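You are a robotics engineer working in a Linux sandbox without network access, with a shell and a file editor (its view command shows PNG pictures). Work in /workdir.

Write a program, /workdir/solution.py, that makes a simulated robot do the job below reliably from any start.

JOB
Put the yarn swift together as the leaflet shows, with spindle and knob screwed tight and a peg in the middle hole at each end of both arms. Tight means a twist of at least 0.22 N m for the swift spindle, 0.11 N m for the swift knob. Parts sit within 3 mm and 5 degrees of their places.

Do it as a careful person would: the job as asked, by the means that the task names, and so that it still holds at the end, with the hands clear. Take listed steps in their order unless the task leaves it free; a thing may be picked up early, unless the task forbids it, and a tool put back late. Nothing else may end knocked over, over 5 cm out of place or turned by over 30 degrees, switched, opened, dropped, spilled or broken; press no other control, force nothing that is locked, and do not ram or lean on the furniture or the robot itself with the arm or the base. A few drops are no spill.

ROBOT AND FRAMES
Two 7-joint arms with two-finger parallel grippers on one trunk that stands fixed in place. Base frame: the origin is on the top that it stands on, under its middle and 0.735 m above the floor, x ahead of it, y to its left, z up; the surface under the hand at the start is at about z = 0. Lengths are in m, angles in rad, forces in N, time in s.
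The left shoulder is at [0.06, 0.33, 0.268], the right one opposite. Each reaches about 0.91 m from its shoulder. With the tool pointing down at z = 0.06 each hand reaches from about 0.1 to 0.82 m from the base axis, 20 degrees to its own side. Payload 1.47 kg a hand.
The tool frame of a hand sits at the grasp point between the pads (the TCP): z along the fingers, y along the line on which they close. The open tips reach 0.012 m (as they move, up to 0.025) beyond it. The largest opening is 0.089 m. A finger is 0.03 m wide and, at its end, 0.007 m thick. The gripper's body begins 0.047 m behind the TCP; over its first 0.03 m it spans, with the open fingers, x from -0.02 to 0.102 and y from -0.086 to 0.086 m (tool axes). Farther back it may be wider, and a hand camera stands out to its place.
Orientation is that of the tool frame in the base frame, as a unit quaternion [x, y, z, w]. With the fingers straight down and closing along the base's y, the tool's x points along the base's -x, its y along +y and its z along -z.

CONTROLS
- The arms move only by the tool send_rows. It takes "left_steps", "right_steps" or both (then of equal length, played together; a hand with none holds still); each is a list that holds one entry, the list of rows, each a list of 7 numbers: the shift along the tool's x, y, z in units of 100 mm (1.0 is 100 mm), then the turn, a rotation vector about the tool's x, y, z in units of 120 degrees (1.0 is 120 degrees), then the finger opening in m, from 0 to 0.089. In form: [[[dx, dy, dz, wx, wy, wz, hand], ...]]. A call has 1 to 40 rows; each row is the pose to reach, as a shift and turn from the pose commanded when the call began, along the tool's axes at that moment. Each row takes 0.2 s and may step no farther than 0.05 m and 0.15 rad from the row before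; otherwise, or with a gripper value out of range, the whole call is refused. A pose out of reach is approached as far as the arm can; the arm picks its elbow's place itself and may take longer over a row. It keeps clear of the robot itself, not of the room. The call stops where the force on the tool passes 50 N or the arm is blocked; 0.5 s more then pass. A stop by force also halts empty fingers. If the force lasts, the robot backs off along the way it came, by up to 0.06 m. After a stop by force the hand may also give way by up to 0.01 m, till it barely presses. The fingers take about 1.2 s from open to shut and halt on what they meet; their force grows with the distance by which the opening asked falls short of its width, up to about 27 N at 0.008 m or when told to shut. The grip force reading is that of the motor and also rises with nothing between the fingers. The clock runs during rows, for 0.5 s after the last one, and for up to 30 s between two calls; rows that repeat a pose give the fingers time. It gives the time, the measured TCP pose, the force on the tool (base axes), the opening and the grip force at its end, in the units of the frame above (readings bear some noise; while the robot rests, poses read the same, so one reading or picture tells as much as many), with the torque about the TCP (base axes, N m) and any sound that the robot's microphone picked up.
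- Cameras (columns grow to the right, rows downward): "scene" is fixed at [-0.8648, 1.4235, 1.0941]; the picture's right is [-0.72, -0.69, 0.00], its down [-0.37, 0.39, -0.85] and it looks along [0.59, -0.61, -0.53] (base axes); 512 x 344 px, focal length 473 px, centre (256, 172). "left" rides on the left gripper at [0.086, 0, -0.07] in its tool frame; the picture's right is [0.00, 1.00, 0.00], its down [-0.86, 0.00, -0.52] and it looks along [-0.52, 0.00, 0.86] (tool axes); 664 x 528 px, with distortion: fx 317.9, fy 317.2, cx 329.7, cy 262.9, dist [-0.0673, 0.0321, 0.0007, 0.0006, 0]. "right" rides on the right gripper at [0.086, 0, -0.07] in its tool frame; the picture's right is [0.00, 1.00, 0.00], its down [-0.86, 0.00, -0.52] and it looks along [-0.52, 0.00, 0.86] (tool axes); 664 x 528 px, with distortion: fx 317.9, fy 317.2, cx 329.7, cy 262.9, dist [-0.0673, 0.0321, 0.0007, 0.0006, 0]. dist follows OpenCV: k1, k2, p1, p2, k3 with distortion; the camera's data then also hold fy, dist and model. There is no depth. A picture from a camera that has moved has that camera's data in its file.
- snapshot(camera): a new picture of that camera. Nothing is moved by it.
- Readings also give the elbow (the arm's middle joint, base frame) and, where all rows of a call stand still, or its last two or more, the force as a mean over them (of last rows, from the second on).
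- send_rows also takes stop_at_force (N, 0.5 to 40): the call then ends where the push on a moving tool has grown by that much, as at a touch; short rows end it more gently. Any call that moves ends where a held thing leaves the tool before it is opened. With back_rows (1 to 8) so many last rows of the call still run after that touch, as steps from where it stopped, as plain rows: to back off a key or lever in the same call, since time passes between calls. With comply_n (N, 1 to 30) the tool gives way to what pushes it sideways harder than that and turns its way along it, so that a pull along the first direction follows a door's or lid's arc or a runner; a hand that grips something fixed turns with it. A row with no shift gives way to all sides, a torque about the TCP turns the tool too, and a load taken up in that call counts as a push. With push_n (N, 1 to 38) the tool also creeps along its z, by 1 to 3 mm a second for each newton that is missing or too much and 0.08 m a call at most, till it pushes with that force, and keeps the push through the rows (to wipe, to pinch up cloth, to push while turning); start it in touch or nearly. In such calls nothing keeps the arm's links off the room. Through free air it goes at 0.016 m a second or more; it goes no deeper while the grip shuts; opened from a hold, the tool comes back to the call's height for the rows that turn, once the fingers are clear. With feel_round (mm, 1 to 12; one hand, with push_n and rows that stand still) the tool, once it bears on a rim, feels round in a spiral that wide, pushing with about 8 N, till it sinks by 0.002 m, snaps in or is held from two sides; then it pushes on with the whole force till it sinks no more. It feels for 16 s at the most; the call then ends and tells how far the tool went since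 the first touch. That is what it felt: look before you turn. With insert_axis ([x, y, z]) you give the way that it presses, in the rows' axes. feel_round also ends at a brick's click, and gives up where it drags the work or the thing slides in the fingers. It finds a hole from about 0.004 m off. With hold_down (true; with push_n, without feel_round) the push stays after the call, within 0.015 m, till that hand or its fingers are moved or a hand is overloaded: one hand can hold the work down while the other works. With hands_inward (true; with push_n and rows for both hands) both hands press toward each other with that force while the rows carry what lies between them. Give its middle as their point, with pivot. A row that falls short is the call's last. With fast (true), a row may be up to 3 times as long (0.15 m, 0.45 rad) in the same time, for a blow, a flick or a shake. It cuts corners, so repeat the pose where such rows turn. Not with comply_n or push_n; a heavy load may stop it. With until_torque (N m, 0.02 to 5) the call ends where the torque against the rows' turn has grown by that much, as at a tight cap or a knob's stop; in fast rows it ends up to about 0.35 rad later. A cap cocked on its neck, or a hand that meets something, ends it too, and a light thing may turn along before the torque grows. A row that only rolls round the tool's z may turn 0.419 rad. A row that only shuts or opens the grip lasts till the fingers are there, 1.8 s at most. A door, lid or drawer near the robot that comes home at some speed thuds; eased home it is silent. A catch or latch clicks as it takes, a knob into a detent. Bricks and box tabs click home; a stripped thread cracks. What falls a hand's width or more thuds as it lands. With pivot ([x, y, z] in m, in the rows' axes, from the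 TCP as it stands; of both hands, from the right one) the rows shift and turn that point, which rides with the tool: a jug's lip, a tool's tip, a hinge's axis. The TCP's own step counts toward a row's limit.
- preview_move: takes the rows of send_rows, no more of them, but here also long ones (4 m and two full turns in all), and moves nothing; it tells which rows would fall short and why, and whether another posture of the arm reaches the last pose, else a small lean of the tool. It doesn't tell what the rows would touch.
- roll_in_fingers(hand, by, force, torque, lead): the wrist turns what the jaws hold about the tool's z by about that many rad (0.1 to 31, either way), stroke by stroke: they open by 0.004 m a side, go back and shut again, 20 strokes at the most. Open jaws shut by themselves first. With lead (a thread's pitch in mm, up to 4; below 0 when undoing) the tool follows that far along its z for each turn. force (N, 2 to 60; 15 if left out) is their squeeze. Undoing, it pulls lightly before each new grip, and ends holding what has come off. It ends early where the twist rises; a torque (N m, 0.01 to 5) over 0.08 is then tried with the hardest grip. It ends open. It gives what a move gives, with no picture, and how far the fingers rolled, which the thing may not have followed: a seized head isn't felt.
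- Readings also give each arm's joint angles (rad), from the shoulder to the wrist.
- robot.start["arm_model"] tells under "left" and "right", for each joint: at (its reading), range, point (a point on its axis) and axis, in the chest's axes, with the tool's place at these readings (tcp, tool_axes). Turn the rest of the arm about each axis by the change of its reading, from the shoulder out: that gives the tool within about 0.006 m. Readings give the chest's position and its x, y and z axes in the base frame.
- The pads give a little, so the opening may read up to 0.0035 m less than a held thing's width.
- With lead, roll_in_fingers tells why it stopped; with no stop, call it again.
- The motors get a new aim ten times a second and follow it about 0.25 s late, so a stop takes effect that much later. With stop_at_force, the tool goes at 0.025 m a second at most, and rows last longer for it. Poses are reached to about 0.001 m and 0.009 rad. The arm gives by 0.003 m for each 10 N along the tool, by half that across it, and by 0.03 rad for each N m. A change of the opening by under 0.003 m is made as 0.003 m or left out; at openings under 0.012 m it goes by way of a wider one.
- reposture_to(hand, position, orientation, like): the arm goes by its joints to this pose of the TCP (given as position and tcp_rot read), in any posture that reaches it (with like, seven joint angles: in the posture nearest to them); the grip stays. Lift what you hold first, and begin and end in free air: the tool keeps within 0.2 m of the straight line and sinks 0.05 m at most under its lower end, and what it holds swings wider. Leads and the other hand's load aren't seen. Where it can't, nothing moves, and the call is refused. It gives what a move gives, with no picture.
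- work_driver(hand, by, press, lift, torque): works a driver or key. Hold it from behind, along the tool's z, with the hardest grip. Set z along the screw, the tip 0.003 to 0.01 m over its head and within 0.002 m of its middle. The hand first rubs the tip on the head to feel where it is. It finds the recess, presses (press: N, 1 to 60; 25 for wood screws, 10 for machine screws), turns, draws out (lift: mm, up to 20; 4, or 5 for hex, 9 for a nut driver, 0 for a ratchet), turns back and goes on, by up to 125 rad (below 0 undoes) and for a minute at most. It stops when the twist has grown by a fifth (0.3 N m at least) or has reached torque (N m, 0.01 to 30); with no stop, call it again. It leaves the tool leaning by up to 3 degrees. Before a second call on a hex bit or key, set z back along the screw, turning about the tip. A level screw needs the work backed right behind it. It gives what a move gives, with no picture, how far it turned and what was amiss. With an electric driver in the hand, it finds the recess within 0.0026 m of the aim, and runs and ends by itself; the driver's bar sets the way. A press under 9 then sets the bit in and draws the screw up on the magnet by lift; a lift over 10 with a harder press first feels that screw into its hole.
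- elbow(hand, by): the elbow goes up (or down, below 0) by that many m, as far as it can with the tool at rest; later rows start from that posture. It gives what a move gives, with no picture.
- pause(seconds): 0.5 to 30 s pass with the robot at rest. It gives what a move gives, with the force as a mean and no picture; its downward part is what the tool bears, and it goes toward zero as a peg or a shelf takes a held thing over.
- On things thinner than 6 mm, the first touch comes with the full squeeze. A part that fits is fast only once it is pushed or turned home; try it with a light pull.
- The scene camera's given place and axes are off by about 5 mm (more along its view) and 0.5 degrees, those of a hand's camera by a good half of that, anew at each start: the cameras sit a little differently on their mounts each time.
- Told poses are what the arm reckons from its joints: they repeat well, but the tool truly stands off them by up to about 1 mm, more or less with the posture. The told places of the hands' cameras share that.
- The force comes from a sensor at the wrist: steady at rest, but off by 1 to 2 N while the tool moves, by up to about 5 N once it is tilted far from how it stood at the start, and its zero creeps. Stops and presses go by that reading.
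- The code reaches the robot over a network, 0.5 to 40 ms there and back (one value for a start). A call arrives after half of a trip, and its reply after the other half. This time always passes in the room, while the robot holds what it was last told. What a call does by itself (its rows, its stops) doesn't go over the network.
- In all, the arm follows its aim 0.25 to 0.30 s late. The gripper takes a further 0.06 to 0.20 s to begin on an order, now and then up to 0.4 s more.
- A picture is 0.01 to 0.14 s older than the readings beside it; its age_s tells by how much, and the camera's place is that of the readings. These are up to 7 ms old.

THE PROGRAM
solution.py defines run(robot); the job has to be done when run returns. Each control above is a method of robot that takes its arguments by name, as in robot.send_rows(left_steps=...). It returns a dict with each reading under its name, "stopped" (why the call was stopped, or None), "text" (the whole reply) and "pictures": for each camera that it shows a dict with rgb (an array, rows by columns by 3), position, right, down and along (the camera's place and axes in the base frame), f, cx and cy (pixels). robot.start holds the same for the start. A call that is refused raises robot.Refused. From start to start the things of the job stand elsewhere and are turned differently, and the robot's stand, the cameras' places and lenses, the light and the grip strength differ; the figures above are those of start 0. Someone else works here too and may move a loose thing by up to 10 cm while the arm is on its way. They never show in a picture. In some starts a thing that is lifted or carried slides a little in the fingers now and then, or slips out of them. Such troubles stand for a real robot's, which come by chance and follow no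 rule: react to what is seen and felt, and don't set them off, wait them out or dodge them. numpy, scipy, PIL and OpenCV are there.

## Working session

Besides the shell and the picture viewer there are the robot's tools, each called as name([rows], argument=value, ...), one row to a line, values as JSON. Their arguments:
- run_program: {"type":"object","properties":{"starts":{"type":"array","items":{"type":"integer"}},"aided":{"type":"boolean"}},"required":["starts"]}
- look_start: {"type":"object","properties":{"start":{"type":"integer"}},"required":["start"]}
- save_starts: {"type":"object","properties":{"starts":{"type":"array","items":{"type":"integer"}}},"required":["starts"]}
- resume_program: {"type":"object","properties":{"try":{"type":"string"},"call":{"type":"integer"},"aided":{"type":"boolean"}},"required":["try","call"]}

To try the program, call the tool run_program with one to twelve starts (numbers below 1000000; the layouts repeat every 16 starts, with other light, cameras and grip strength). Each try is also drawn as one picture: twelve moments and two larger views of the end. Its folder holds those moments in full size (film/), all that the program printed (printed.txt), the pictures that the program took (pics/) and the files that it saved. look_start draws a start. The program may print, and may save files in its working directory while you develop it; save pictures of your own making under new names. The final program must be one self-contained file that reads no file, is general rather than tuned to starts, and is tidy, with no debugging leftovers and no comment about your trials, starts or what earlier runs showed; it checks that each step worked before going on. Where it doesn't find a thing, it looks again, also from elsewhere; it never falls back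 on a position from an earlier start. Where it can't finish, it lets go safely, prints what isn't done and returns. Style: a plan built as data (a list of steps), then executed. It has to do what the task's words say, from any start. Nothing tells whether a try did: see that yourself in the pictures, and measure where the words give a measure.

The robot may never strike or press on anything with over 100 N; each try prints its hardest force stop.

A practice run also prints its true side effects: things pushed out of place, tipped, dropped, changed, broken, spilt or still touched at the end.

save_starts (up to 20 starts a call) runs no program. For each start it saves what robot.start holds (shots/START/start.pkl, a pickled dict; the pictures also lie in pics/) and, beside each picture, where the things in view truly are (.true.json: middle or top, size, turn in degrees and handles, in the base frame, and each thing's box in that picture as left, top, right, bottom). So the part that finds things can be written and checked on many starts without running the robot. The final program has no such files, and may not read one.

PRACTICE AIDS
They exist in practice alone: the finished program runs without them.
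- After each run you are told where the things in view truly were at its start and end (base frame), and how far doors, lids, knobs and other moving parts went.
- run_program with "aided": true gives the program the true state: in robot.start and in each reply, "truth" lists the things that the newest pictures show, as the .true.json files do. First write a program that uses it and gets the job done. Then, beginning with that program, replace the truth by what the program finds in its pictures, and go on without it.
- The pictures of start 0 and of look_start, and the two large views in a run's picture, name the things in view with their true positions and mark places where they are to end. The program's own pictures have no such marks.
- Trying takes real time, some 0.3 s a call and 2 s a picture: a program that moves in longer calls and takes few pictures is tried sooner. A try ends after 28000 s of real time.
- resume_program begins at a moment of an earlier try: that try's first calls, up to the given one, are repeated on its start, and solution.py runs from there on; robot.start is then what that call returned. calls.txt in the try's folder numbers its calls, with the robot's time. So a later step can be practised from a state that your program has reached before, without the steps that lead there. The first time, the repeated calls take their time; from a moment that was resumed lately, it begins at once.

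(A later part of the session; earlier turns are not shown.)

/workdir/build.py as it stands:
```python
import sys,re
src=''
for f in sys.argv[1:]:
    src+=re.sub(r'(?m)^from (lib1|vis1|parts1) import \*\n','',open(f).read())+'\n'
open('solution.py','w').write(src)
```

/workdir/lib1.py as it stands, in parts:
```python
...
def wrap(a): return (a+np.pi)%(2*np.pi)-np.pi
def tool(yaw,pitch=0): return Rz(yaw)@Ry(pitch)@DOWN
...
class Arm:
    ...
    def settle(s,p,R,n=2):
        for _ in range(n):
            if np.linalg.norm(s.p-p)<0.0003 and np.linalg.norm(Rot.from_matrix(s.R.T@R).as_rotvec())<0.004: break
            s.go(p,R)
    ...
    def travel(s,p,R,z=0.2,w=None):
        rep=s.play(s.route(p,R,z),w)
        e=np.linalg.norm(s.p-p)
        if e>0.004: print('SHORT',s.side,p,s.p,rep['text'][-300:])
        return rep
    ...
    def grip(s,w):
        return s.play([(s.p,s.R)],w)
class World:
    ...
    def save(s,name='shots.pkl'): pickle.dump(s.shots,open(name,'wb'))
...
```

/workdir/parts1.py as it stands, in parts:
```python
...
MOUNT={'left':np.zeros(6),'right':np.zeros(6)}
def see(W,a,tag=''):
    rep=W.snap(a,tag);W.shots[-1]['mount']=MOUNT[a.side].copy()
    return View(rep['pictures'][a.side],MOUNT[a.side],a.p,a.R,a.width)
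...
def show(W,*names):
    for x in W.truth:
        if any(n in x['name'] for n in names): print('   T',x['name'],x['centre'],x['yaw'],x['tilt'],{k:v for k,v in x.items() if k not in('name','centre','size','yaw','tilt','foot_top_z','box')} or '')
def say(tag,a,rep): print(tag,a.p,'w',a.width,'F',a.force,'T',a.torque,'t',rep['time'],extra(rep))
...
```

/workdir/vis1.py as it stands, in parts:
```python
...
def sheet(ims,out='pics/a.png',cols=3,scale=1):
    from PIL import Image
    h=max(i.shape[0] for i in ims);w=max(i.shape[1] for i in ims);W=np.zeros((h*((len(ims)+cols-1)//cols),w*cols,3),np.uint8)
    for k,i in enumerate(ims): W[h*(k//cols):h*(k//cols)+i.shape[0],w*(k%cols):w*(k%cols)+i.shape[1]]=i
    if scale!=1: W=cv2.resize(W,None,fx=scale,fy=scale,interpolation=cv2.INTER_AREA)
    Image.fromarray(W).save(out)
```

```bash
cd /workdir && cat e5.py && cat t4.py && cat tab.py && python3 tab.py; nproc; free -g
```

```text
def run(robot):
    W=World(robot);L=W.L;R=W.R
    try: go(W,L,R)
    finally: W.save()
def polar(a,r,az,z,phi,pitch=0):
    s=1 if a.side=='left' else -1
    return a.base+[r*np.cos(az*s),r*np.sin(az*s),z],tool(az*s+phi,pitch)
def park(a): a.travel(*polar(a,0.42,1.4,0.33,-np.pi),0.33)
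def go(W,L,R):
    T={}
    def note():
        for x in W.truth: T[x['name'],round(x['centre'][0],2),round(x['centre'][1],2)]=x
    note();c=np.array(true(W,'lower swift')['centre']);park(R)
    for a in (L,R):
        for az in (1.15,0.4,-0.35,-1.1):
            a.travel(*polar(a,0.37,az,0.33,-np.pi,0.1),0.33);a.go(a.p);see(W,a,'survey');note()
        az=math.atan2(c[1]-a.base[1],c[0]-a.base[0])
        for phi,z in ((-3.1,0.2),(-5.2,0.2),(-5.4,0.09),(-3.8,0.09),(-2.2,0.09),(-0.7,0.09),(-1.0,0.2)):
            a.travel(np.array([c[0],c[1],z]),tool(az+phi),0.09);a.go(a.p);see(W,a,'cal')
        for x in list(T.values()):
            n=x['name']
            if 'leaflet' in n or 'board' in n or 'lower' in n: continue
            p=np.array(x['centre']);d=p-a.base;az=math.atan2(d[1],d[0]);r=np.hypot(d[0],d[1])
            if (p[1]>c[1]-0.02)!=(a is L): continue
            if 'peg' in n and round((c[1]-p[1]-0.26)/0.048) in (1,2): continue
            z=0.17 if a is R else 0.11
            phi=-np.pi if p[0]<0.4 else -1.57
            Rm=tool(az+phi,-0.25 if r<0.2 else 0);g=np.array([p[0],p[1],z])-Rm[:,0]*0.04*(r>0.25)
            if r<0.2: g=a.base+[0.16*np.cos(az),0.16*np.sin(az),0.12]
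            t=a.preview(g,Rm,0.17)
            if t.startswith('every'): a.travel(g,Rm,0.17);a.go(a.p);see(W,a,n);note()
            else: print(n,p,t)
        park(a)
    pickle.dump(list(T.values()),open('things.pkl','wb'))
    if abs(c[1]-0.2)<0.01 and c[0]<0.3 and robot.start["left_position"][0]<0.1:
        L.travel(np.array([0.3,0.3,0.25]),tool(-np.pi/2,-1.0),0.3)
        for yaw,w in ((0,0.089),(0,0.02),(np.pi/2+0.3,0.089),(np.pi/2+0.3,0.03)):
            R.travel(np.array([0.3,-0.02,0.2]),tool(yaw),0.2,w=w);R.go(R.p,hold=5);see(W,L,'gripper');W.shots[-1]['other']=(R.p,R.R,R.width)
        R.travel(np.array([0.3,0.1,0.1]),tool(-1.0),0.2)
        for ax in ([0.0003,0,0],[0,0.0003,0],[0,0,0.0003],[0,0,0],[0,0,-0.002]):
            p0=R.p.copy();o=[]
            for k in range(7):
                W.call('send_rows',right_steps=[[[*map(float,R.R.T@np.array(ax)/0.1),0,0,0,0.03]]]);o.append(np.round((R.p-p0-np.array(ax)*(k+1))*1e4).astype(int).tolist())
            print(ax,o)
from parts1 import *
import sys
S=pickle.load(open(sys.argv[1]+'/shots.pkl','rb'))
print([(i,s['tag']) for i,s in enumerate(S)])
sheet([S[int(i)]['pic']['rgb'] for i in sys.argv[2:]],scale=0.75)
import json,glob,sys,pickle
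for s in range(16):
    T={}
    for cam in ['scene','left','right']:
        for x in json.load(open(f'shots/{s}/pics/000_{cam}.true.json'))['things']:
            T[(x['name'],tuple(x['centre']))]=x
    t=list(T.values())
    d=pickle.load(open(f'shots/{s}/start.pkl','rb'))
    print('---',s,'L',d['left_position'],d['left_tcp_rot'],'R',d['right_position'],d['right_tcp_rot'],'chest',d['chest position'], 'scene',d['pictures']['scene']['position'])
    o=[]
    np_=0
    for x in sorted(t,key=lambda x:x['name']):
        n=x['name'].replace('swift ','').replace('bearing ','').replace('green work ','').replace('yarn ','')
        if n=='peg':
            np_+=1
            if np_>1 and x['tilt']==0: 
                o.append('p%.3f'%x['centre'][1]);continue
        o.append(f"{n}({x['centre'][0]},{x['centre'][1]},{x['centre'][2]} y{x['yaw']:.0f}"+(f" t{x['tilt']}" if x['tilt'] else '')+')')
    print('  '+' '.join(o))
--- 0 L [0.0839, 0.7299, 0.328] [0.0, 1.0, 0.0, 0.001] R [0.4614, 0.0355, 0.269] [0.0, 1.0, 0.0, 0.0] chest [0.0001, 0.0001, 0.2679] scene [-0.8648  1.4235  1.0941]
  ring(0.094,0.521,0.004 y94) ring(0.038,0.538,0.004 y-152) board(0.29,0.2,0.014 y-90) lower foot(0.29,0.2,0.02 y-90) arm(0.394,0.492,0.018 y-84) arm(0.405,-0.045,0.018 y-90 t180) knob(0.232,-0.086,0.021 y-77) peg(0.29,-0.06,0.062 y-90) p-0.108 p-0.156 p-0.204 spindle(0.211,0.286,0.026 y-87 t90) upper foot(0.28,0.614,0.019 y-106 t1) leaflet(0.569,0.268,0.133 y-90)
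--- 1 L [0.4628, 0.0034, 0.332] [0.0, 1.0, 0.0, 0.0] R [0.2476, -0.6837, 0.3482] [0.0, 1.0, 0.0, 0.0] chest [0.0001, -0.0, 0.2679] scene [-0.2971 -0.732   1.3333]
  ring(0.245,0.327,0.013 y41) ring(0.178,0.334,0.009 y-132 t21) board(0.34,-0.05,0.014 y-90) lower foot(0.34,-0.05,0.02 y-90) arm(0.455,0.195,0.018 y-90) arm(0.455,-0.295,0.018 y-90 t180) knob(0.244,-0.331,0.021 y-78) peg(0.34,-0.31,0.062 y-90) p-0.358 p-0.406 p-0.454 spindle(0.214,0.096,0.026 y-78 t90) upper foot(0.35,0.376,0.019 y65 t1) leaflet(0.616,-0.146,0.133 y-92)
--- 2 L [0.4153, 0.3868, 0.326] [0.0, 1.0, 0.001, 0.0] R [0.5018, -0.0046, 0.333] [0.0, 1.0, 0.0, 0.0] chest [0.0, 0.0, 0.268] scene [-0.0124  0.9704  0.8629]
  ring(0.158,0.517,0.013 y-175) ring(0.037,0.532,0.004 y64) board(0.29,0.2,0.014 y-90) lower foot(0.29,0.2,0.02 y-90) arm(0.363,0.5,0.018 y-82) arm(0.405,-0.045,0.018 y-90 t180) peg(0.29,-0.06,0.062 y-90) p-0.108 p-0.156 p-0.204 spindle(0.265,0.505,0.026 y170 t90) upper foot(0.192,0.233,0.02 y-88) leaflet(0.564,0.216,0.133 y-92)
--- 3 L [0.5211, 0.0067, 0.295] [0.0, 1.0, 0.001, 0.001] R [0.3957, -0.3813, 0.3072] [0.0, 1.0, 0.0, 0.0] chest [0.0001, 0.0, 0.268] scene [-0.1131 -0.3083  1.4865]
  ring(0.199,0.237,0.013 y-158) ring(0.185,0.288,0.011 y-176 t31) board(0.34,-0.05,0.014 y-90) lower foot(0.34,-0.05,0.02 y-90) arm(0.455,0.195,0.018 y-90) arm(0.455,-0.295,0.018 y-90 t180) knob(0.26,-0.351,0.021 y46) peg(0.34,-0.31,0.062 y-90) p-0.358 p-0.406 p-0.454 spindle(0.28,0.114,0.026 y-1 t90) upper foot(0.298,0.387,0.018 y-85 t1) leaflet(0.61,-0.085,0.133 y-88)
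--- 4 L [0.3819, 0.0869, 0.3459] [-0.001, 1.0, 0.0, 0.0] R [0.4891, -0.3428, 0.2525] [0.0, 1.0, 0.0, 0.001] chest [0.0001, -0.0, 0.268] scene [-0.0017  0.1488  1.1361]
  ring(0.172,0.353,0.004 y-43) board(0.34,0.05,0.014 y-90) lower foot(0.34,0.05,0.02 y-90) arm(0.455,0.295,0.018 y-90) arm(0.455,-0.195,0.018 y-90 t180) knob(0.232,-0.228,0.021 y-117) peg(0.34,-0.21,0.062 y-90) p-0.258 p-0.306 p-0.354 spindle(0.194,0.178,0.026 y-160 t90) upper foot(0.401,0.27,0.02 y-89) leaflet(0.612,0.068,0.133 y-87)
--- 5 L [0.4623, 0.0218, 0.322] [-0.001, 1.0, 0.0, 0.001] R [0.3609, -0.2899, 0.3533] [0.0, 1.0, 0.0, 0.0] chest [0.0001, 0.0, 0.268] scene [-0.002  -0.9564  0.3889]
  ring(0.259,0.365,0.013 y-84) board(0.34,-0.05,0.014 y-90) lower foot(0.34,-0.05,0.02 y-90) arm(0.426,0.245,0.018 y-85) arm(0.455,-0.295,0.018 y-90 t180) knob(0.245,-0.35,0.021 y-90) peg(0.34,-0.31,0.062 y-90) p-0.358 p-0.406 p-0.454 upper foot(0.355,0.25,0.02 y-90) leaflet(0.608,-0.044,0.133 y-90)
--- 6 L [0.4312, 0.1685, 0.2602] [0.0, 1.0, 0.0, 0.0] R [0.3525, -0.1705, 0.3573] [0.0, 1.0, 0.0, 0.0] chest [0.0001, -0.0001, 0.2678] scene [-0.131   0.0058  1.072 ]
  ring(0.156,0.381,0.004 y-168) ring(0.246,0.382,0.013 y-127) board(0.34,0.05,0.014 y-90) lower foot(0.34,0.05,0.02 y-90) arm(0.455,0.295,0.018 y-90) arm(0.455,-0.195,0.018 y-90 t180) knob(0.227,-0.245,0.021 y-35) peg(0.34,-0.21,0.062 y-90) p-0.258 p-0.306 p-0.354 spindle(0.253,0.245,0.026 y-29 t90) upper foot(0.298,0.448,0.02 y-2) leaflet(0.612,0.031,0.133 y-89)
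--- 7 L [0.4309, 0.169, 0.2805] [0.0, 1.0, 0.0, 0.0] R [0.36, -0.1541, 0.3302] [0.0, 1.0, 0.0, 0.0] chest [0.0, 0.0001, 0.2679] scene [-1.1000e-03 -8.4700e-02  1.1739e+00]
  ring(0.159,0.334,0.013 y66) ring(0.146,0.493,0.013 y48) board(0.29,0.05,0.014 y-90) lower foot(0.29,0.05,0.02 y-90) arm(0.405,0.295,0.018 y-90) arm(0.405,-0.195,0.018 y-90 t180) knob(0.195,-0.25,0.021 y-90) peg(0.29,-0.21,0.062 y-90) p-0.258 p-0.306 p-0.354 spindle(0.187,0.142,0.026 y-40 t90) upper foot(0.322,0.454,0.019 y-99 t1) leaflet(0.56,0.05,0.133 y-90)
--- 8 L [0.4159, 0.2807, 0.2588] [0.001, 1.0, 0.002, -0.001] R [0.3713, -0.1251, 0.3273] [0.0, 1.0, 0.0, 0.0] chest [-0.0, 0.0001, 0.268] scene [-0.0532  0.8719  0.7404]
  ring(0.111,0.545,0.004 y-33) ring(0.226,0.554,0.013 y-36) board(0.34,0.1,0.014 y-90) lower foot(0.34,0.1,0.02 y-90) arm(0.455,0.345,0.018 y-90) arm(0.455,-0.145,0.018 y-90 t180) knob(0.245,-0.2,0.021 y-90) peg(0.34,-0.16,0.062 y-90) p-0.208 p-0.256 p-0.304 spindle(0.268,0.196,0.026 y-7 t90) upper foot(0.358,0.443,0.02 y113) leaflet(0.609,0.208,0.133 y-91)
--- 9 L [0.3393, 0.196, 0.341] [-0.001, 1.0, -0.001, 0.0] R [0.4807, -0.1193, 0.257] [0.0, 1.0, 0.0, 0.001] chest [0.0002, 0.0001, 0.268] scene [ 0.0589 -0.0172  1.1755]
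  ring(0.187,0.552,0.012 y65 t39) board(0.34,0.1,0.014 y-90) lower foot(0.34,0.1,0.02 y-90) arm(0.455,0.345,0.018 y-90) arm(0.455,-0.145,0.018 y-90 t180) knob(0.205,-0.187,0.021 y47) peg(0.34,-0.16,0.062 y-90) p-0.208 p-0.256 p-0.304 spindle(0.21,0.281,0.026 y82 t90) upper foot(0.303,0.525,0.019 y-63 t1) leaflet(0.623,0.064,0.133 y-90)
--- 10 L [0.4276, 0.177, 0.2752] [0.001, 1.0, 0.001, 0.0] R [0.3763, -0.1069, 0.3148] [0.0, 1.0, 0.0, 0.0] chest [0.0001, -0.0, 0.268] scene [-0.0851  0.367   1.4661]
  ring(0.21,0.528,0.013 y50) board(0.34,0.15,0.014 y-90) lower foot(0.34,0.15,0.02 y-90) arm(0.455,0.395,0.018 y-90) arm(0.455,-0.095,0.018 y-90 t180) knob(0.275,-0.147,0.021 y-113) peg(0.34,-0.11,0.062 y-90) p-0.158 p-0.206 p-0.254 spindle(0.304,0.42,0.026 y-45 t90) upper foot(0.251,0.202,0.02 y90) leaflet(0.614,0.145,0.133 y-91)
--- 11 L [0.4112, 0.3401, 0.2794] [0.0, 1.0, -0.001, 0.0] R [0.5125, -0.0288, 0.3284] [-0.001, 1.0, 0.0, 0.001] chest [-0.0002, -0.0, 0.2679] scene [-0.3012 -1.2437  1.0734]
  board(0.34,0.15,0.014 y-90) lower foot(0.34,0.15,0.02 y-90) arm(0.455,0.395,0.018 y-90) arm(0.455,-0.095,0.018 y-90 t180) knob(0.245,-0.15,0.021 y-90) peg(0.34,-0.11,0.062 y-90) p-0.158 p-0.206 p-0.254 spindle(0.288,0.228,0.026 y-4 t90) upper foot(0.348,0.569,0.019 y103 t1) leaflet(0.605,0.133,0.133 y-90)
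--- 12 L [0.4618, -0.0136, 0.2704] [0.001, 1.0, 0.001, -0.002] R [0.38, -0.536, 0.3587] [0.0, 1.0, 0.0, 0.001] chest [-0.0001, 0.0001, 0.268] scene [ 0.0282 -0.4621  1.1455]
  ring(0.175,0.173,0.008 y-121 t18) ring(0.127,0.239,0.004 y-175) board(0.34,-0.15,0.014 y-90) lower foot(0.34,-0.15,0.02 y-90) arm(0.43,0.209,0.018 y98) arm(0.455,-0.395,0.018 y-90 t180) knob(0.18,-0.432,0.017 y-91 t27) peg(0.34,-0.41,0.062 y-90) p-0.458 p-0.506 p-0.554 spindle(0.293,0.193,0.026 y8 t90) upper foot(0.214,-0.04,0.019 y130 t1) leaflet(0.614,-0.172,0.133 y-89)
--- 13 L [0.4635, 0.0057, 0.3327] [-0.001, 1.0, 0.0, 0.0] R [0.3608, -0.4331, 0.3286] [0.0, 1.0, 0.001, 0.001] chest [0.0, -0.0001, 0.268] scene [-0.377  -0.9015  1.5748]
  ring(0.208,0.328,0.013 y88) board(0.29,0.0,0.014 y-90) lower foot(0.29,0.0,0.02 y-90) arm(0.351,0.326,0.018 y-90) arm(0.405,-0.245,0.018 y-90 t180) knob(0.195,-0.3,0.021 y-90) peg(0.29,-0.26,0.062 y-90) p-0.308 p-0.356 p-0.404 spindle(0.264,0.323,0.026 y-95 t90) leaflet(0.562,0.025,0.133 y-93)
--- 14 L [0.3302, 0.2111, 0.3594] [0.0, 1.0, 0.0, 0.0] R [0.3759, -0.1077, 0.3515] [-0.001, 1.0, 0.0, 0.0] chest [-0.0002, -0.0001, 0.2682] scene [-0.2525 -0.2502  1.0121]
  ring(0.205,0.59,0.013 y75) board(0.34,0.15,0.014 y-90) lower foot(0.34,0.15,0.02 y-90) arm(0.455,0.395,0.018 y-90) arm(0.455,-0.095,0.018 y-90 t180) knob(0.245,-0.15,0.021 y-90) peg(0.34,-0.11,0.062 y-90) p-0.158 p-0.206 p-0.254 spindle(0.187,0.254,0.017 y-10 t90) upper foot(0.31,0.451,0.02 y142) leaflet(0.613,0.168,0.133 y-91)
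--- 15 L [0.505, 0.0156, 0.2786] [-0.001, 1.0, 0.0, 0.0] R [0.3835, -0.4134, 0.3403] [0.0, 1.0, 0.002, -0.001] chest [0.0001, 0.0001, 0.2679] scene [0.0121 0.0037 1.1249]
  ring(0.059,0.249,0.004 y169) ring(0.24,0.366,0.013 y83) board(0.34,-0.05,0.014 y-90) lower foot(0.34,-0.05,0.02 y-90) arm(0.455,0.195,0.018 y-90) arm(0.455,-0.295,0.018 y-90 t180) knob(0.298,-0.361,0.021 y79) peg(0.34,-0.31,0.062 y-90) p-0.358 p-0.406 p-0.454 spindle(0.233,-0.01,0.026 y3 t90) upper foot(0.354,0.211,0.02 y-73) leaflet(0.608,-0.074,0.133 y-90)
2
               total        used        free      shared  buff/cache   available
Mem:               3           0           3           0           0           3
Swap:              0           0           0
```

```bash
cd /workdir && python3 t4.py runs/010_start12 0 1 2 3 4 5 6 7 8
```

```text
[(0, 'survey'), (1, 'survey'), (2, 'survey'), (3, 'survey'), (4, 'cal'), (5, 'cal'), (6, 'cal'), (7, 'cal'), (8, 'cal'), (9, 'cal'), (10, 'cal'), (11, 'upper swift foot'), (12, 'bearing ring'), (13, 'bearing ring'), (14, 'swift arm'), (15, 'swift spindle'), (16, 'survey'), (17, 'survey'), (18, 'survey'), (19, 'survey'), (20, 'cal'), (21, 'cal'), (22, 'cal'), (23, 'cal'), (24, 'cal'), (25, 'cal'), (26, 'cal'), (27, 'swift arm'), (28, 'swift peg'), (29, 'swift peg'), (30, 'swift knob')]
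```

View /workdir/pics/a.png

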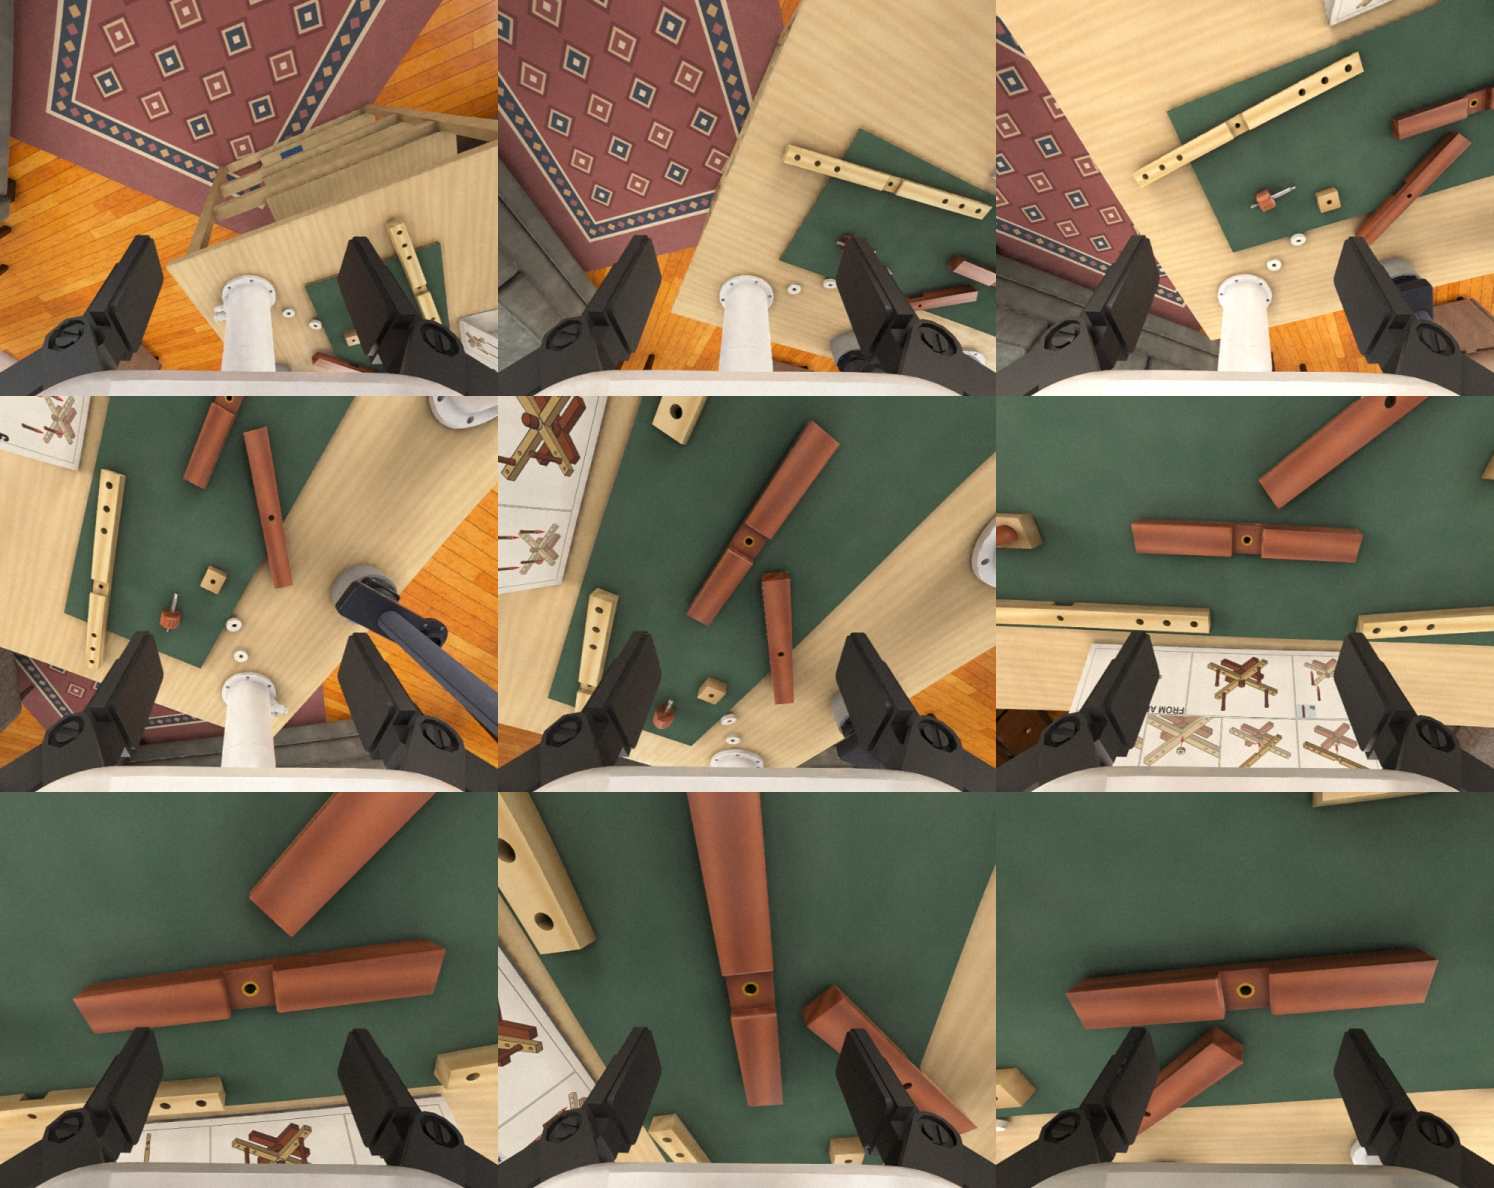

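View /workdir/start0/pics/000_scene.png

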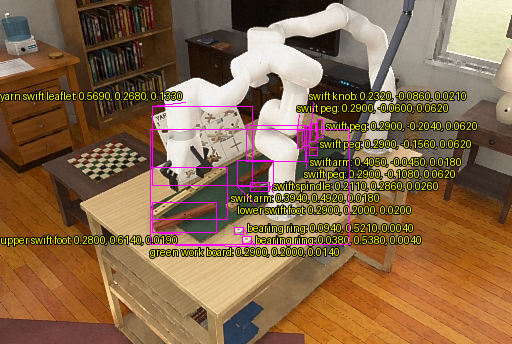

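```bash
cd /workdir && python3 t4.py runs/010_start12 12 13 15 17 18 27 28 29 30 >/dev/null
```

```text
(no output)
```

View /workdir/pics/a.png

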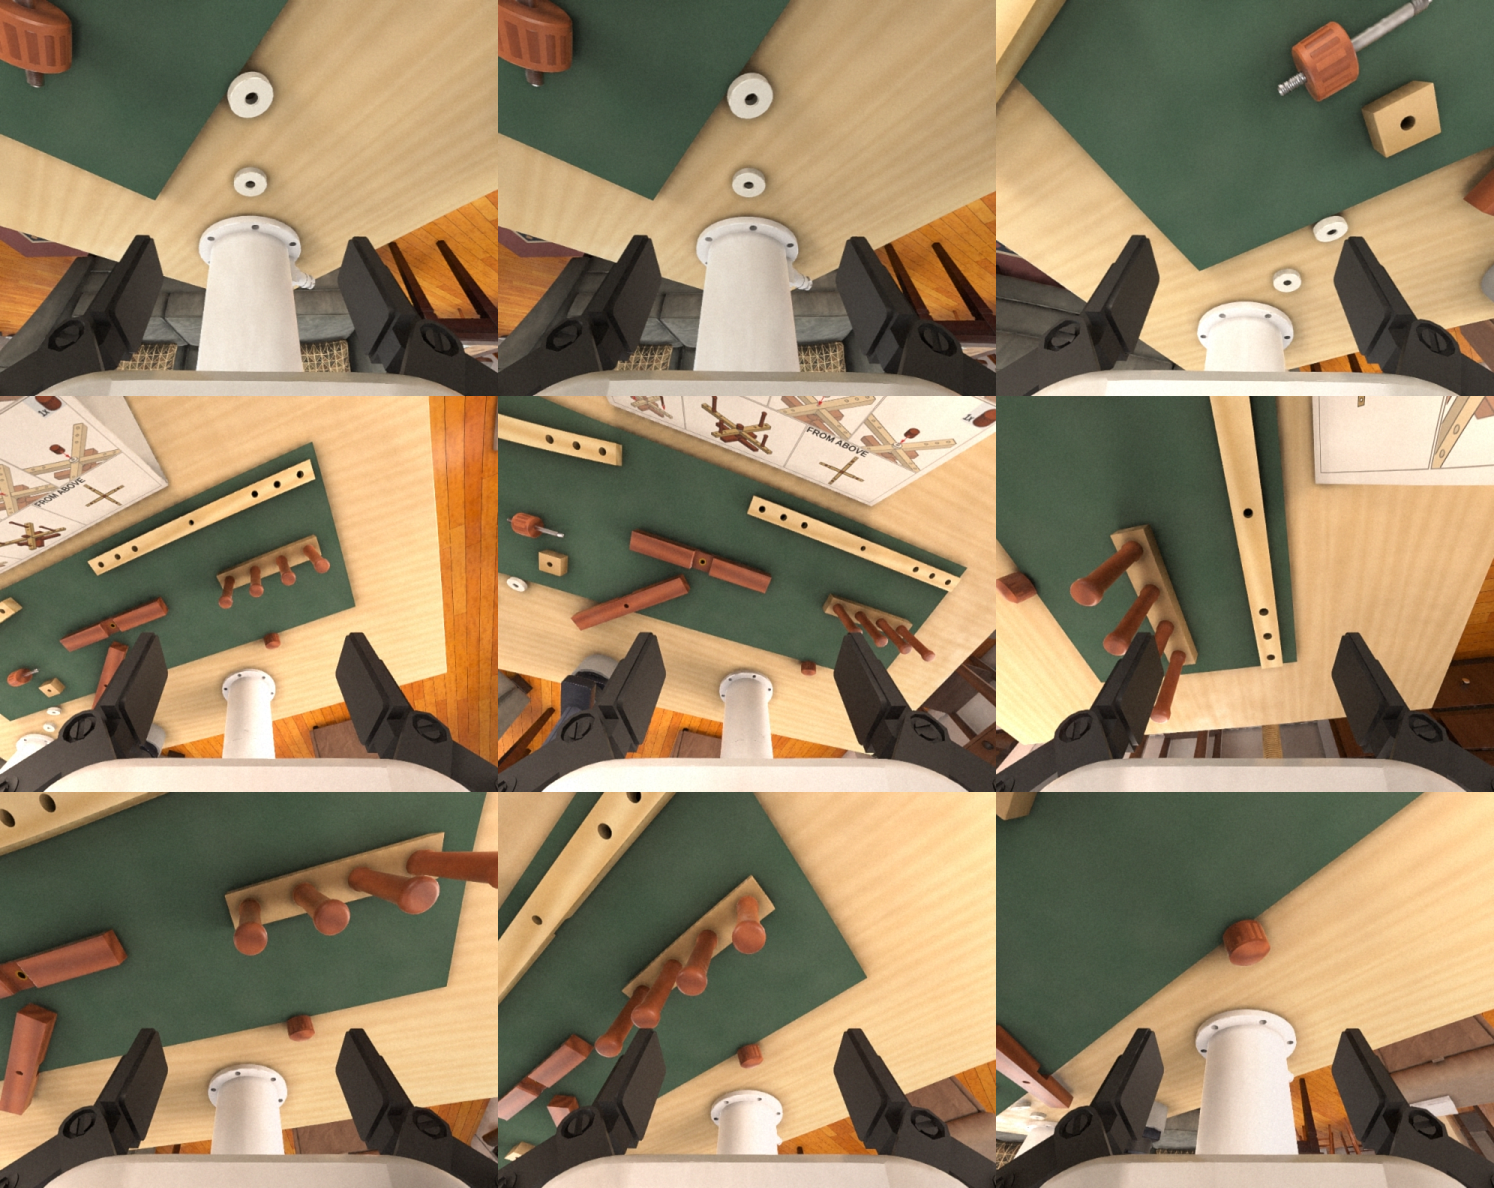

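```bash
cd /workdir && cat e4.py && tail -5 runs/008_start8/calls.txt | cut -c1-200 && tail -22 runs/008_start8/printed.txt | cut -c1-260; ls runs; ls runs/008_start8
```

```text
def run(robot):
    W=World(robot);L=W.L;R=W.R
    try: go(W,L,R)
    finally: W.save()
def roll(L,by,step=0.4,hold=0,**kw):
    n=math.ceil(abs(by)/step);P=[(L.p,L.R@Rz(by*k/n)) for k in range(1,n+1)];P+=[P[-1]]*hold
    return L.play40(P,**kw)
def go(W,L,R):
    L.open=0.05
    c=np.array([0.3415,0.0975,0.031]);az=math.atan2(c[1]-0.33,c[0]-0.06)
    g=c+[0,0,0.005+0.005+0.0245]
    for k in range(8):
        Rm=tool(az-0.7);L.travel(g,Rm,0.0,w=0.046);L.settle(g,Rm)
        say('grip',L,L.grip(0))
        L.go(L.p-[0,0,0.003],step=0.001,stop_at_force=3)
        z0=L.p[2];c0=L.here()[3]
        rep=roll(L,4.8,push_n=8,until_torque=0.12);say('roll',L,rep);print(L.here()[3]-c0,L.p[2]-z0,L.q)
        see(W,L);show(W,'spindle','lower')
        if rep['stopped']: break
        L.grip(0.046);g[2]-=0.00095
    for k in range(12):
        c0=L.here()[3]
        rep=roll(L,0.05,hold=4,push_n=12);say('inch',L,rep);print(L.here()[3]-c0)
        if abs(L.torque[2])>0.45: break
    see(W,L);show(W,'spindle','lower')
    say('open',L,L.grip(0.05));see(W,L);show(W,'spindle','lower')
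156 232.8 s send_rows
157 234.4 s send_rows
158 234.4 s snapshot
159 236.0 s send_rows
160 236.0 s snapshot
-0.04895008418849667
inch [0.3423 0.0949 0.0567] w 0.0341 F [-5.8  0.  12.2] T [0.16 0.1  0.25] t 223.5 
-0.05499469440494309
inch [0.3425 0.0947 0.0565] w 0.0341 F [-5.3 -0.1 11.6] T [0.13 0.17 0.18] t 225.1 
-0.04761018624140867
inch [0.3426 0.0947 0.056 ] w 0.0337 F [-5.7  0.5 12.7] T [0.12 0.13 0.12] t 226.6 
-0.05619872626967304
inch [0.3426 0.0946 0.0555] w 0.0337 F [-5.8  0.1 12.5] T [0.12 0.13 0.2 ] t 228.2 
-0.049176620239794744
inch [0.3426 0.0945 0.0551] w 0.0332 F [-4.1  0.1 10.6] T [0.23 0.22 0.25] t 229.7 
-0.039231559226449164
inch [0.3428 0.0947 0.0552] w 0.0337 F [-4.1  0.9 12.5] T [0.17 0.16 0.43] t 231.3 
-0.04913099863603598
inch [0.3429 0.0947 0.0552] w 0.0337 F [-3.9  0.8 12.5] T [0.16 0.18 0.41] t 232.8 
-0.05027369011598104
inch [0.3429 0.0947 0.0552] w 0.0341 F [-4.3  0.8 12.2] T [0.16 0.12 0.45] t 234.4 
-0.04917050060148931
   T swift spindle [0.345, 0.097, 0.057] 70.0 0 
   T lower swift foot [0.345, 0.097, 0.02] -77.0 0 
open [0.3428 0.0947 0.0551] w 0.0495 F [ 0.3 -0.5 -0.5] T [0.08 0.04 0.  ] t 236.0 
   T swift spindle [0.345, 0.097, 0.057] 70.0 0 
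   T lower swift foot [0.345, 0.097, 0.02] -77.0 0 
002_start0
003_start0
004_start15
005_start8
006_start8
007_start8
008_start8
009_start0
009_start15
010_start0
010_start12
010_start3
010_start9
calls.txt
film
film.png
pics
printed.txt
shots.pkl
solution.py
```

```bash
cd /workdir && cat e3.py; python3 -c "
from parts1 import *
from PIL import Image
sheet([np.array(Image.open(f'shots/{s}/pics/000_scene.png').convert('RGB')) for s in range(16)],cols=4,scale=0.7)"
```

```text
def run(robot):
    W=World(robot);L=W.L;R=W.R
    try: go(W,L,R)
    finally: W.save()
def go(W,L,R):
    MOUNT['left'][:]=[ 0.0002,-0.0016,-0.01,0.0029,-0.0001,-0.0034]
    L.open=0;Rm=L.R.copy();c=np.array([0.34,0.1,0.031])
    say('feel',L,L.play([(L.p,L.R)]*3,push_n=4,feel_round=3,insert_axis=[float(x) for x in L.R.T@-UP]));see(W,L);show(W,'spindle','foot')
    say('pause',L,W.call('pause',seconds=0.5))
    say('open',L,L.grip(0.05));see(W,L);show(W,'spindle','foot')
    L.go(L.p-Rm[:,2]*0.05+[0,0,0.03]);L.go(L.p+[0,0,0.08])
    Rm=tool(np.pi);L.travel(c+[0,0,0.1],Rm,0.16);L.go(L.p);see(W,L,'standing');show(W,'spindle','foot');print(L.q)
    g=c+[0,0,0.005+0.006+0.0245]
    L.go(g,Rm);L.settle(g,Rm);see(W,L);show(W,'spindle','foot');say('grip',L,L.grip(0));see(W,L);show(W,'spindle','foot')
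    say('push',L,L.go(L.p-[0,0,0.004],step=0.002,stop_at_force=3));see(W,L);show(W,'spindle','foot')
    for k in range(3):
        rep=W.call('roll_in_fingers',hand='left',by=12,force=15,torque=0.3,lead=1.25);say('roll',L,rep);see(W,L);show(W,'spindle','foot')
```

View /workdir/pics/a.png

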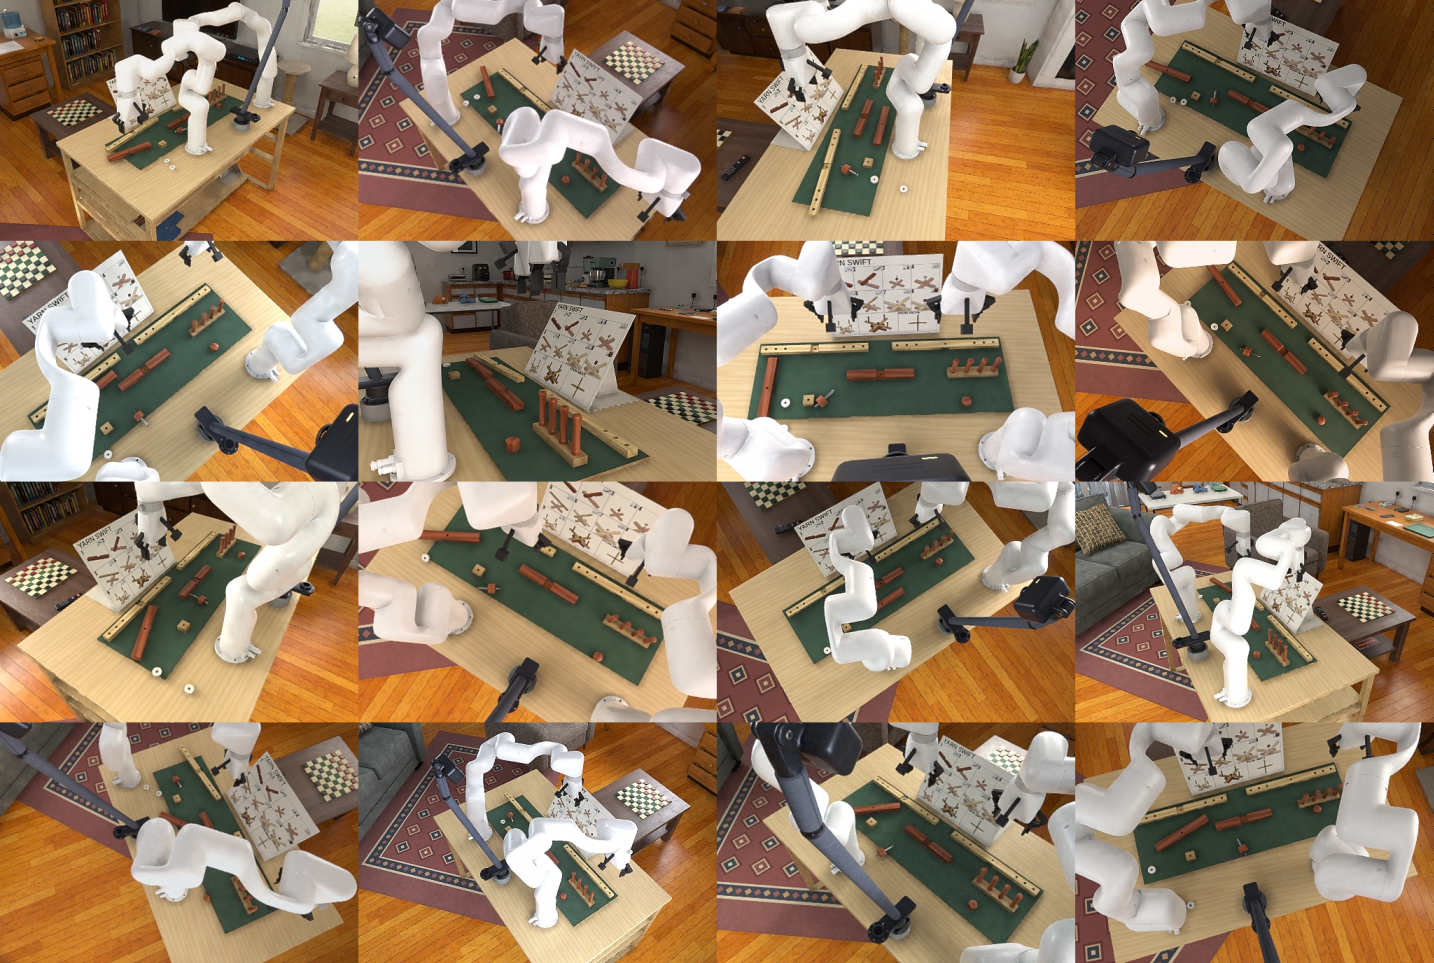

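```bash
cd /workdir && cat > e6.py <<'EOF'
def run(robot):
    W=World(robot);L=W.L;R=W.R
    try: go(W,L,R)
    finally: W.save()
def yaw_for(a,p,yaws):
    az=math.atan2(p[1]-a.base[1],p[0]-a.base[0])
    return min(yaws,key=lambda y:abs(wrap(y-az+np.pi)))
def probe(W,a,g,Rm,offs,depth,F=6):
    for o in offs:
        s=g+np.array([*o,0])/1000
        a.go(s,Rm);a.settle(s,Rm);p0=a.p.copy()
        rep=a.go(a.p-[0,0,depth],Rm,step=0.002,stop_at_force=F)
        print('probe',o,'start',np.round((p0-g)*1000,1),'end',np.round((a.p-g)*1000,1),a.force,rep['stopped'] is not None,a.width)
        a.go([a.p[0],a.p[1],g[2]],Rm,step=0.01)
def go(W,L,R):
    MOUNT['left'][:]=[ 0.0002,-0.0016,-0.01,0.0029,-0.0001,-0.0034]
    L.open=0.05;L.go(L.p+[0,0,0.1]);see(W,L);c=np.array([0.345,0.097,0.0])
    p=np.array([0.226,0.554,0.035]);Rm=tool(math.atan2(p[1]-0.33,p[0]-0.06)-np.pi)
    L.travel(p+[0,0,0.05],Rm,0.16);L.go(L.p);see(W,L,'ring');L.go(p,Rm);L.settle(p,Rm);see(W,L,'ring');say('grip',L,L.grip(0));see(W,L,'ring')
    Rm=tool(yaw_for(L,c,[0,np.pi/2,np.pi,-np.pi/2]));g=c+[0,0,0.1+0.026+0.003]
    L.travel(g+[0,0,0.02],Rm,0.16);L.go(L.p);see(W,L,'ring over');L.go(g,Rm);see(W,L,'ring over');show(W,'ring','spindle')
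    probe(W,L,g,Rm,[(0,0),(1,0),(-1,0),(0,1),(0,-1),(2,0),(-2,0),(0,2),(0,-2),(3,0),(-3,0)],0.01);see(W,L,'ring over');show(W,'ring','spindle')
    L.go(g,Rm);L.settle(g,Rm);say('down',L,L.go(g-[0,0,0.05],Rm,step=0.002,stop_at_force=6));see(W,L,'ring on');L.grip(0.05);L.go(L.p+[0,0,0.07]);see(W,L,'ring on');show(W,'ring','spindle','foot')
EOF
python3 build.py lib1.py vis1.py parts1.py e6.py
```

```text
(no output)
```

resume_program(try="008_start8", call=160, aided=true)

```text
start 8: the program ran to its end; ended at 311 s after 79 calls; force stops 0; side effects: none; picture: runs/011_start8/film.png
truly, at the start (base frame, m): upper swift foot middle [0.358, 0.443, 0.02], turned 113.0 degrees; bearing ring middle [0.111, 0.545, 0.004], turned -33.0 degrees; bearing ring middle [0.226, 0.554, 0.013], turned -36.0 degrees; swift arm middle [0.455, 0.345, 0.018], turned -90.0 degrees; swift arm middle [0.455, -0.145, 0.018], turned -90.0 degrees; swift peg middle [0.34, -0.16, 0.062], turned -90.0 degrees; swift peg middle [0.34, -0.208, 0.062], turned -90.0 degrees; swift peg middle [0.34, -0.256, 0.062], turned -90.0 degrees; swift peg middle [0.34, -0.304, 0.062], turned -90.0 degrees; swift spindle middle [0.268, 0.196, 0.026], turned -7.0 degrees; swift knob middle [0.245, -0.2, 0.021], turned -90.0 degrees; yarn swift leaflet middle [0.609, 0.208, 0.133], turned -91.0 degrees; lower swift foot middle [0.34, 0.1, 0.02], turned -90.0 degrees; green work board middle [0.34, 0.1, 0.014], turned -90.0 degrees
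truly, at the end (base frame, m): upper swift foot middle [0.343, 0.099, 0.02], turned 14.0 degrees; bearing ring middle [0.111, 0.545, 0.004], turned -33.0 degrees; bearing ring middle [0.347, 0.097, 0.098], turned -98.0 degrees; swift arm middle [0.455, 0.345, 0.018], turned -90.0 degrees; swift arm middle [0.455, -0.145, 0.018], turned -90.0 degrees; swift peg middle [0.34, -0.16, 0.062], turned -90.0 degrees; swift peg middle [0.34, -0.208, 0.062], turned -90.0 degrees; swift peg middle [0.34, -0.256, 0.062], turned -90.0 degrees; swift peg middle [0.34, -0.304, 0.062], turned -90.0 degrees; swift spindle middle [0.344, 0.098, 0.057], turned 70.0 degrees; swift knob middle [0.245, -0.2, 0.021], turned -90.0 degrees; lower swift foot middle [0.344, 0.098, 0.02], turned -76.0 degrees; green work board middle [0.34, 0.1, 0.014], turned -90.0 degrees; yarn swift leaflet middle [0.609, 0.208, 0.133], turned -91.0 degrees
grip [0.2259 0.5538 0.0347] w 0.0299 F [ 0.2 -0.6 -0.1] T [ 0.1   0.02 -0.01] t 248.4 
   T bearing ring [0.111, 0.545, 0.004] -33.0 0 
   T bearing ring [0.346, 0.098, 0.108] -89.0 0 
   T swift spindle [0.345, 0.097, 0.057] 70.0 0 
probe (0, 0) start [0.  0.  0.1] end [ 0.1 -0.3 -4.5] [ 0.  -0.3 -0.1] True 0.0299
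probe (1, 0) start [ 0.5  0.7 -0.1] end [ 1.7  0.4 -4.2] [ 0.7 -0.4  0.3] True 0.0299
probe (-1, 0) start [-0.9 -0.5  0.3] end [-0.7  0.1 -5.8] [ 0.1 -0.4 -0.1] True 0.0299
probe (0, 1) start [0.2 0.9 0. ] end [-0.2  0.2 -5.2] [ 0.1 -0.3 -0.4] True 0.0299
probe (0, -1) start [ 0.2 -1.2 -0.1] end [ 0.  -1.  -5.8] [ 0.1 -0.3  0.3] True 0.0299
probe (2, 0) start [ 2.1 -0.2  0.7] end [ 2.2 -0.1 -4.5] [ 0.5 -0.3 -0.2] True 0.0299
probe (-2, 0) start [-1.9 -0.6 -0.5] end [ -1.5  -0.7 -11.1] [ 0.4 -0.1 -0.1] False 0.0299
probe (0, 2) start [ 0.1  3.  -0.1] end [ 0.6  2.9 -4.4] [ 0.5 -0.3  0.2] True 0.0299
probe (0, -2) start [ 0.3 -1.8  0.8] end [ 0.5 -2.1 -4.8] [ 0.5 -0.3  0.1] True 0.0299
probe (3, 0) start [ 3.1  0.1 -0.5] end [ 3.4  0.7 -4.8] [ 0.2 -0.2 -0.1] True 0.0299
probe (-3, 0) start [-2.9  0.5  0.1] end [ -2.3   0.4 -10.7] [ 2.  -2.3 -0.6] False 0.0299
   T bearing ring [0.111, 0.545, 0.004] -33.0 0 
   T bearing ring [0.344, 0.098, 0.108] -89.0 6 
   T swift spindle [0.344, 0.098, 0.057] 70.0 0 
down [0.3452 0.0962 0.1237] w 0.0299 F [ 0.  -0.5 -0.1] T [0.11 0.05 0.  ] t 308.8 stopped in row 5 (left hand): the force on the tool changed by as much as was asked; the commanded pose now lies on the row's line, as far along as the tool got
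   T upper swift foot [0.343, 0.099, 0.02] 14.0 0 
   T bearing ring [0.111, 0.545, 0.004] -33.0 0 
   T bearing ring [0.347, 0.097, 0.098] -98.0 55 
   T swift spindle [0.344, 0.098, 0.057] 70.0 0 
   T lower swift foot [0.344, 0.098, 0.02] -76.0 0
```

```bash
cd /workdir && python3 t4.py runs/011_start8 1 2 3 4 5 6 7 8
```

```text
[(0, ''), (1, 'ring'), (2, 'ring'), (3, 'ring'), (4, 'ring over'), (5, 'ring over'), (6, 'ring over'), (7, 'ring on'), (8, 'ring on')]
```

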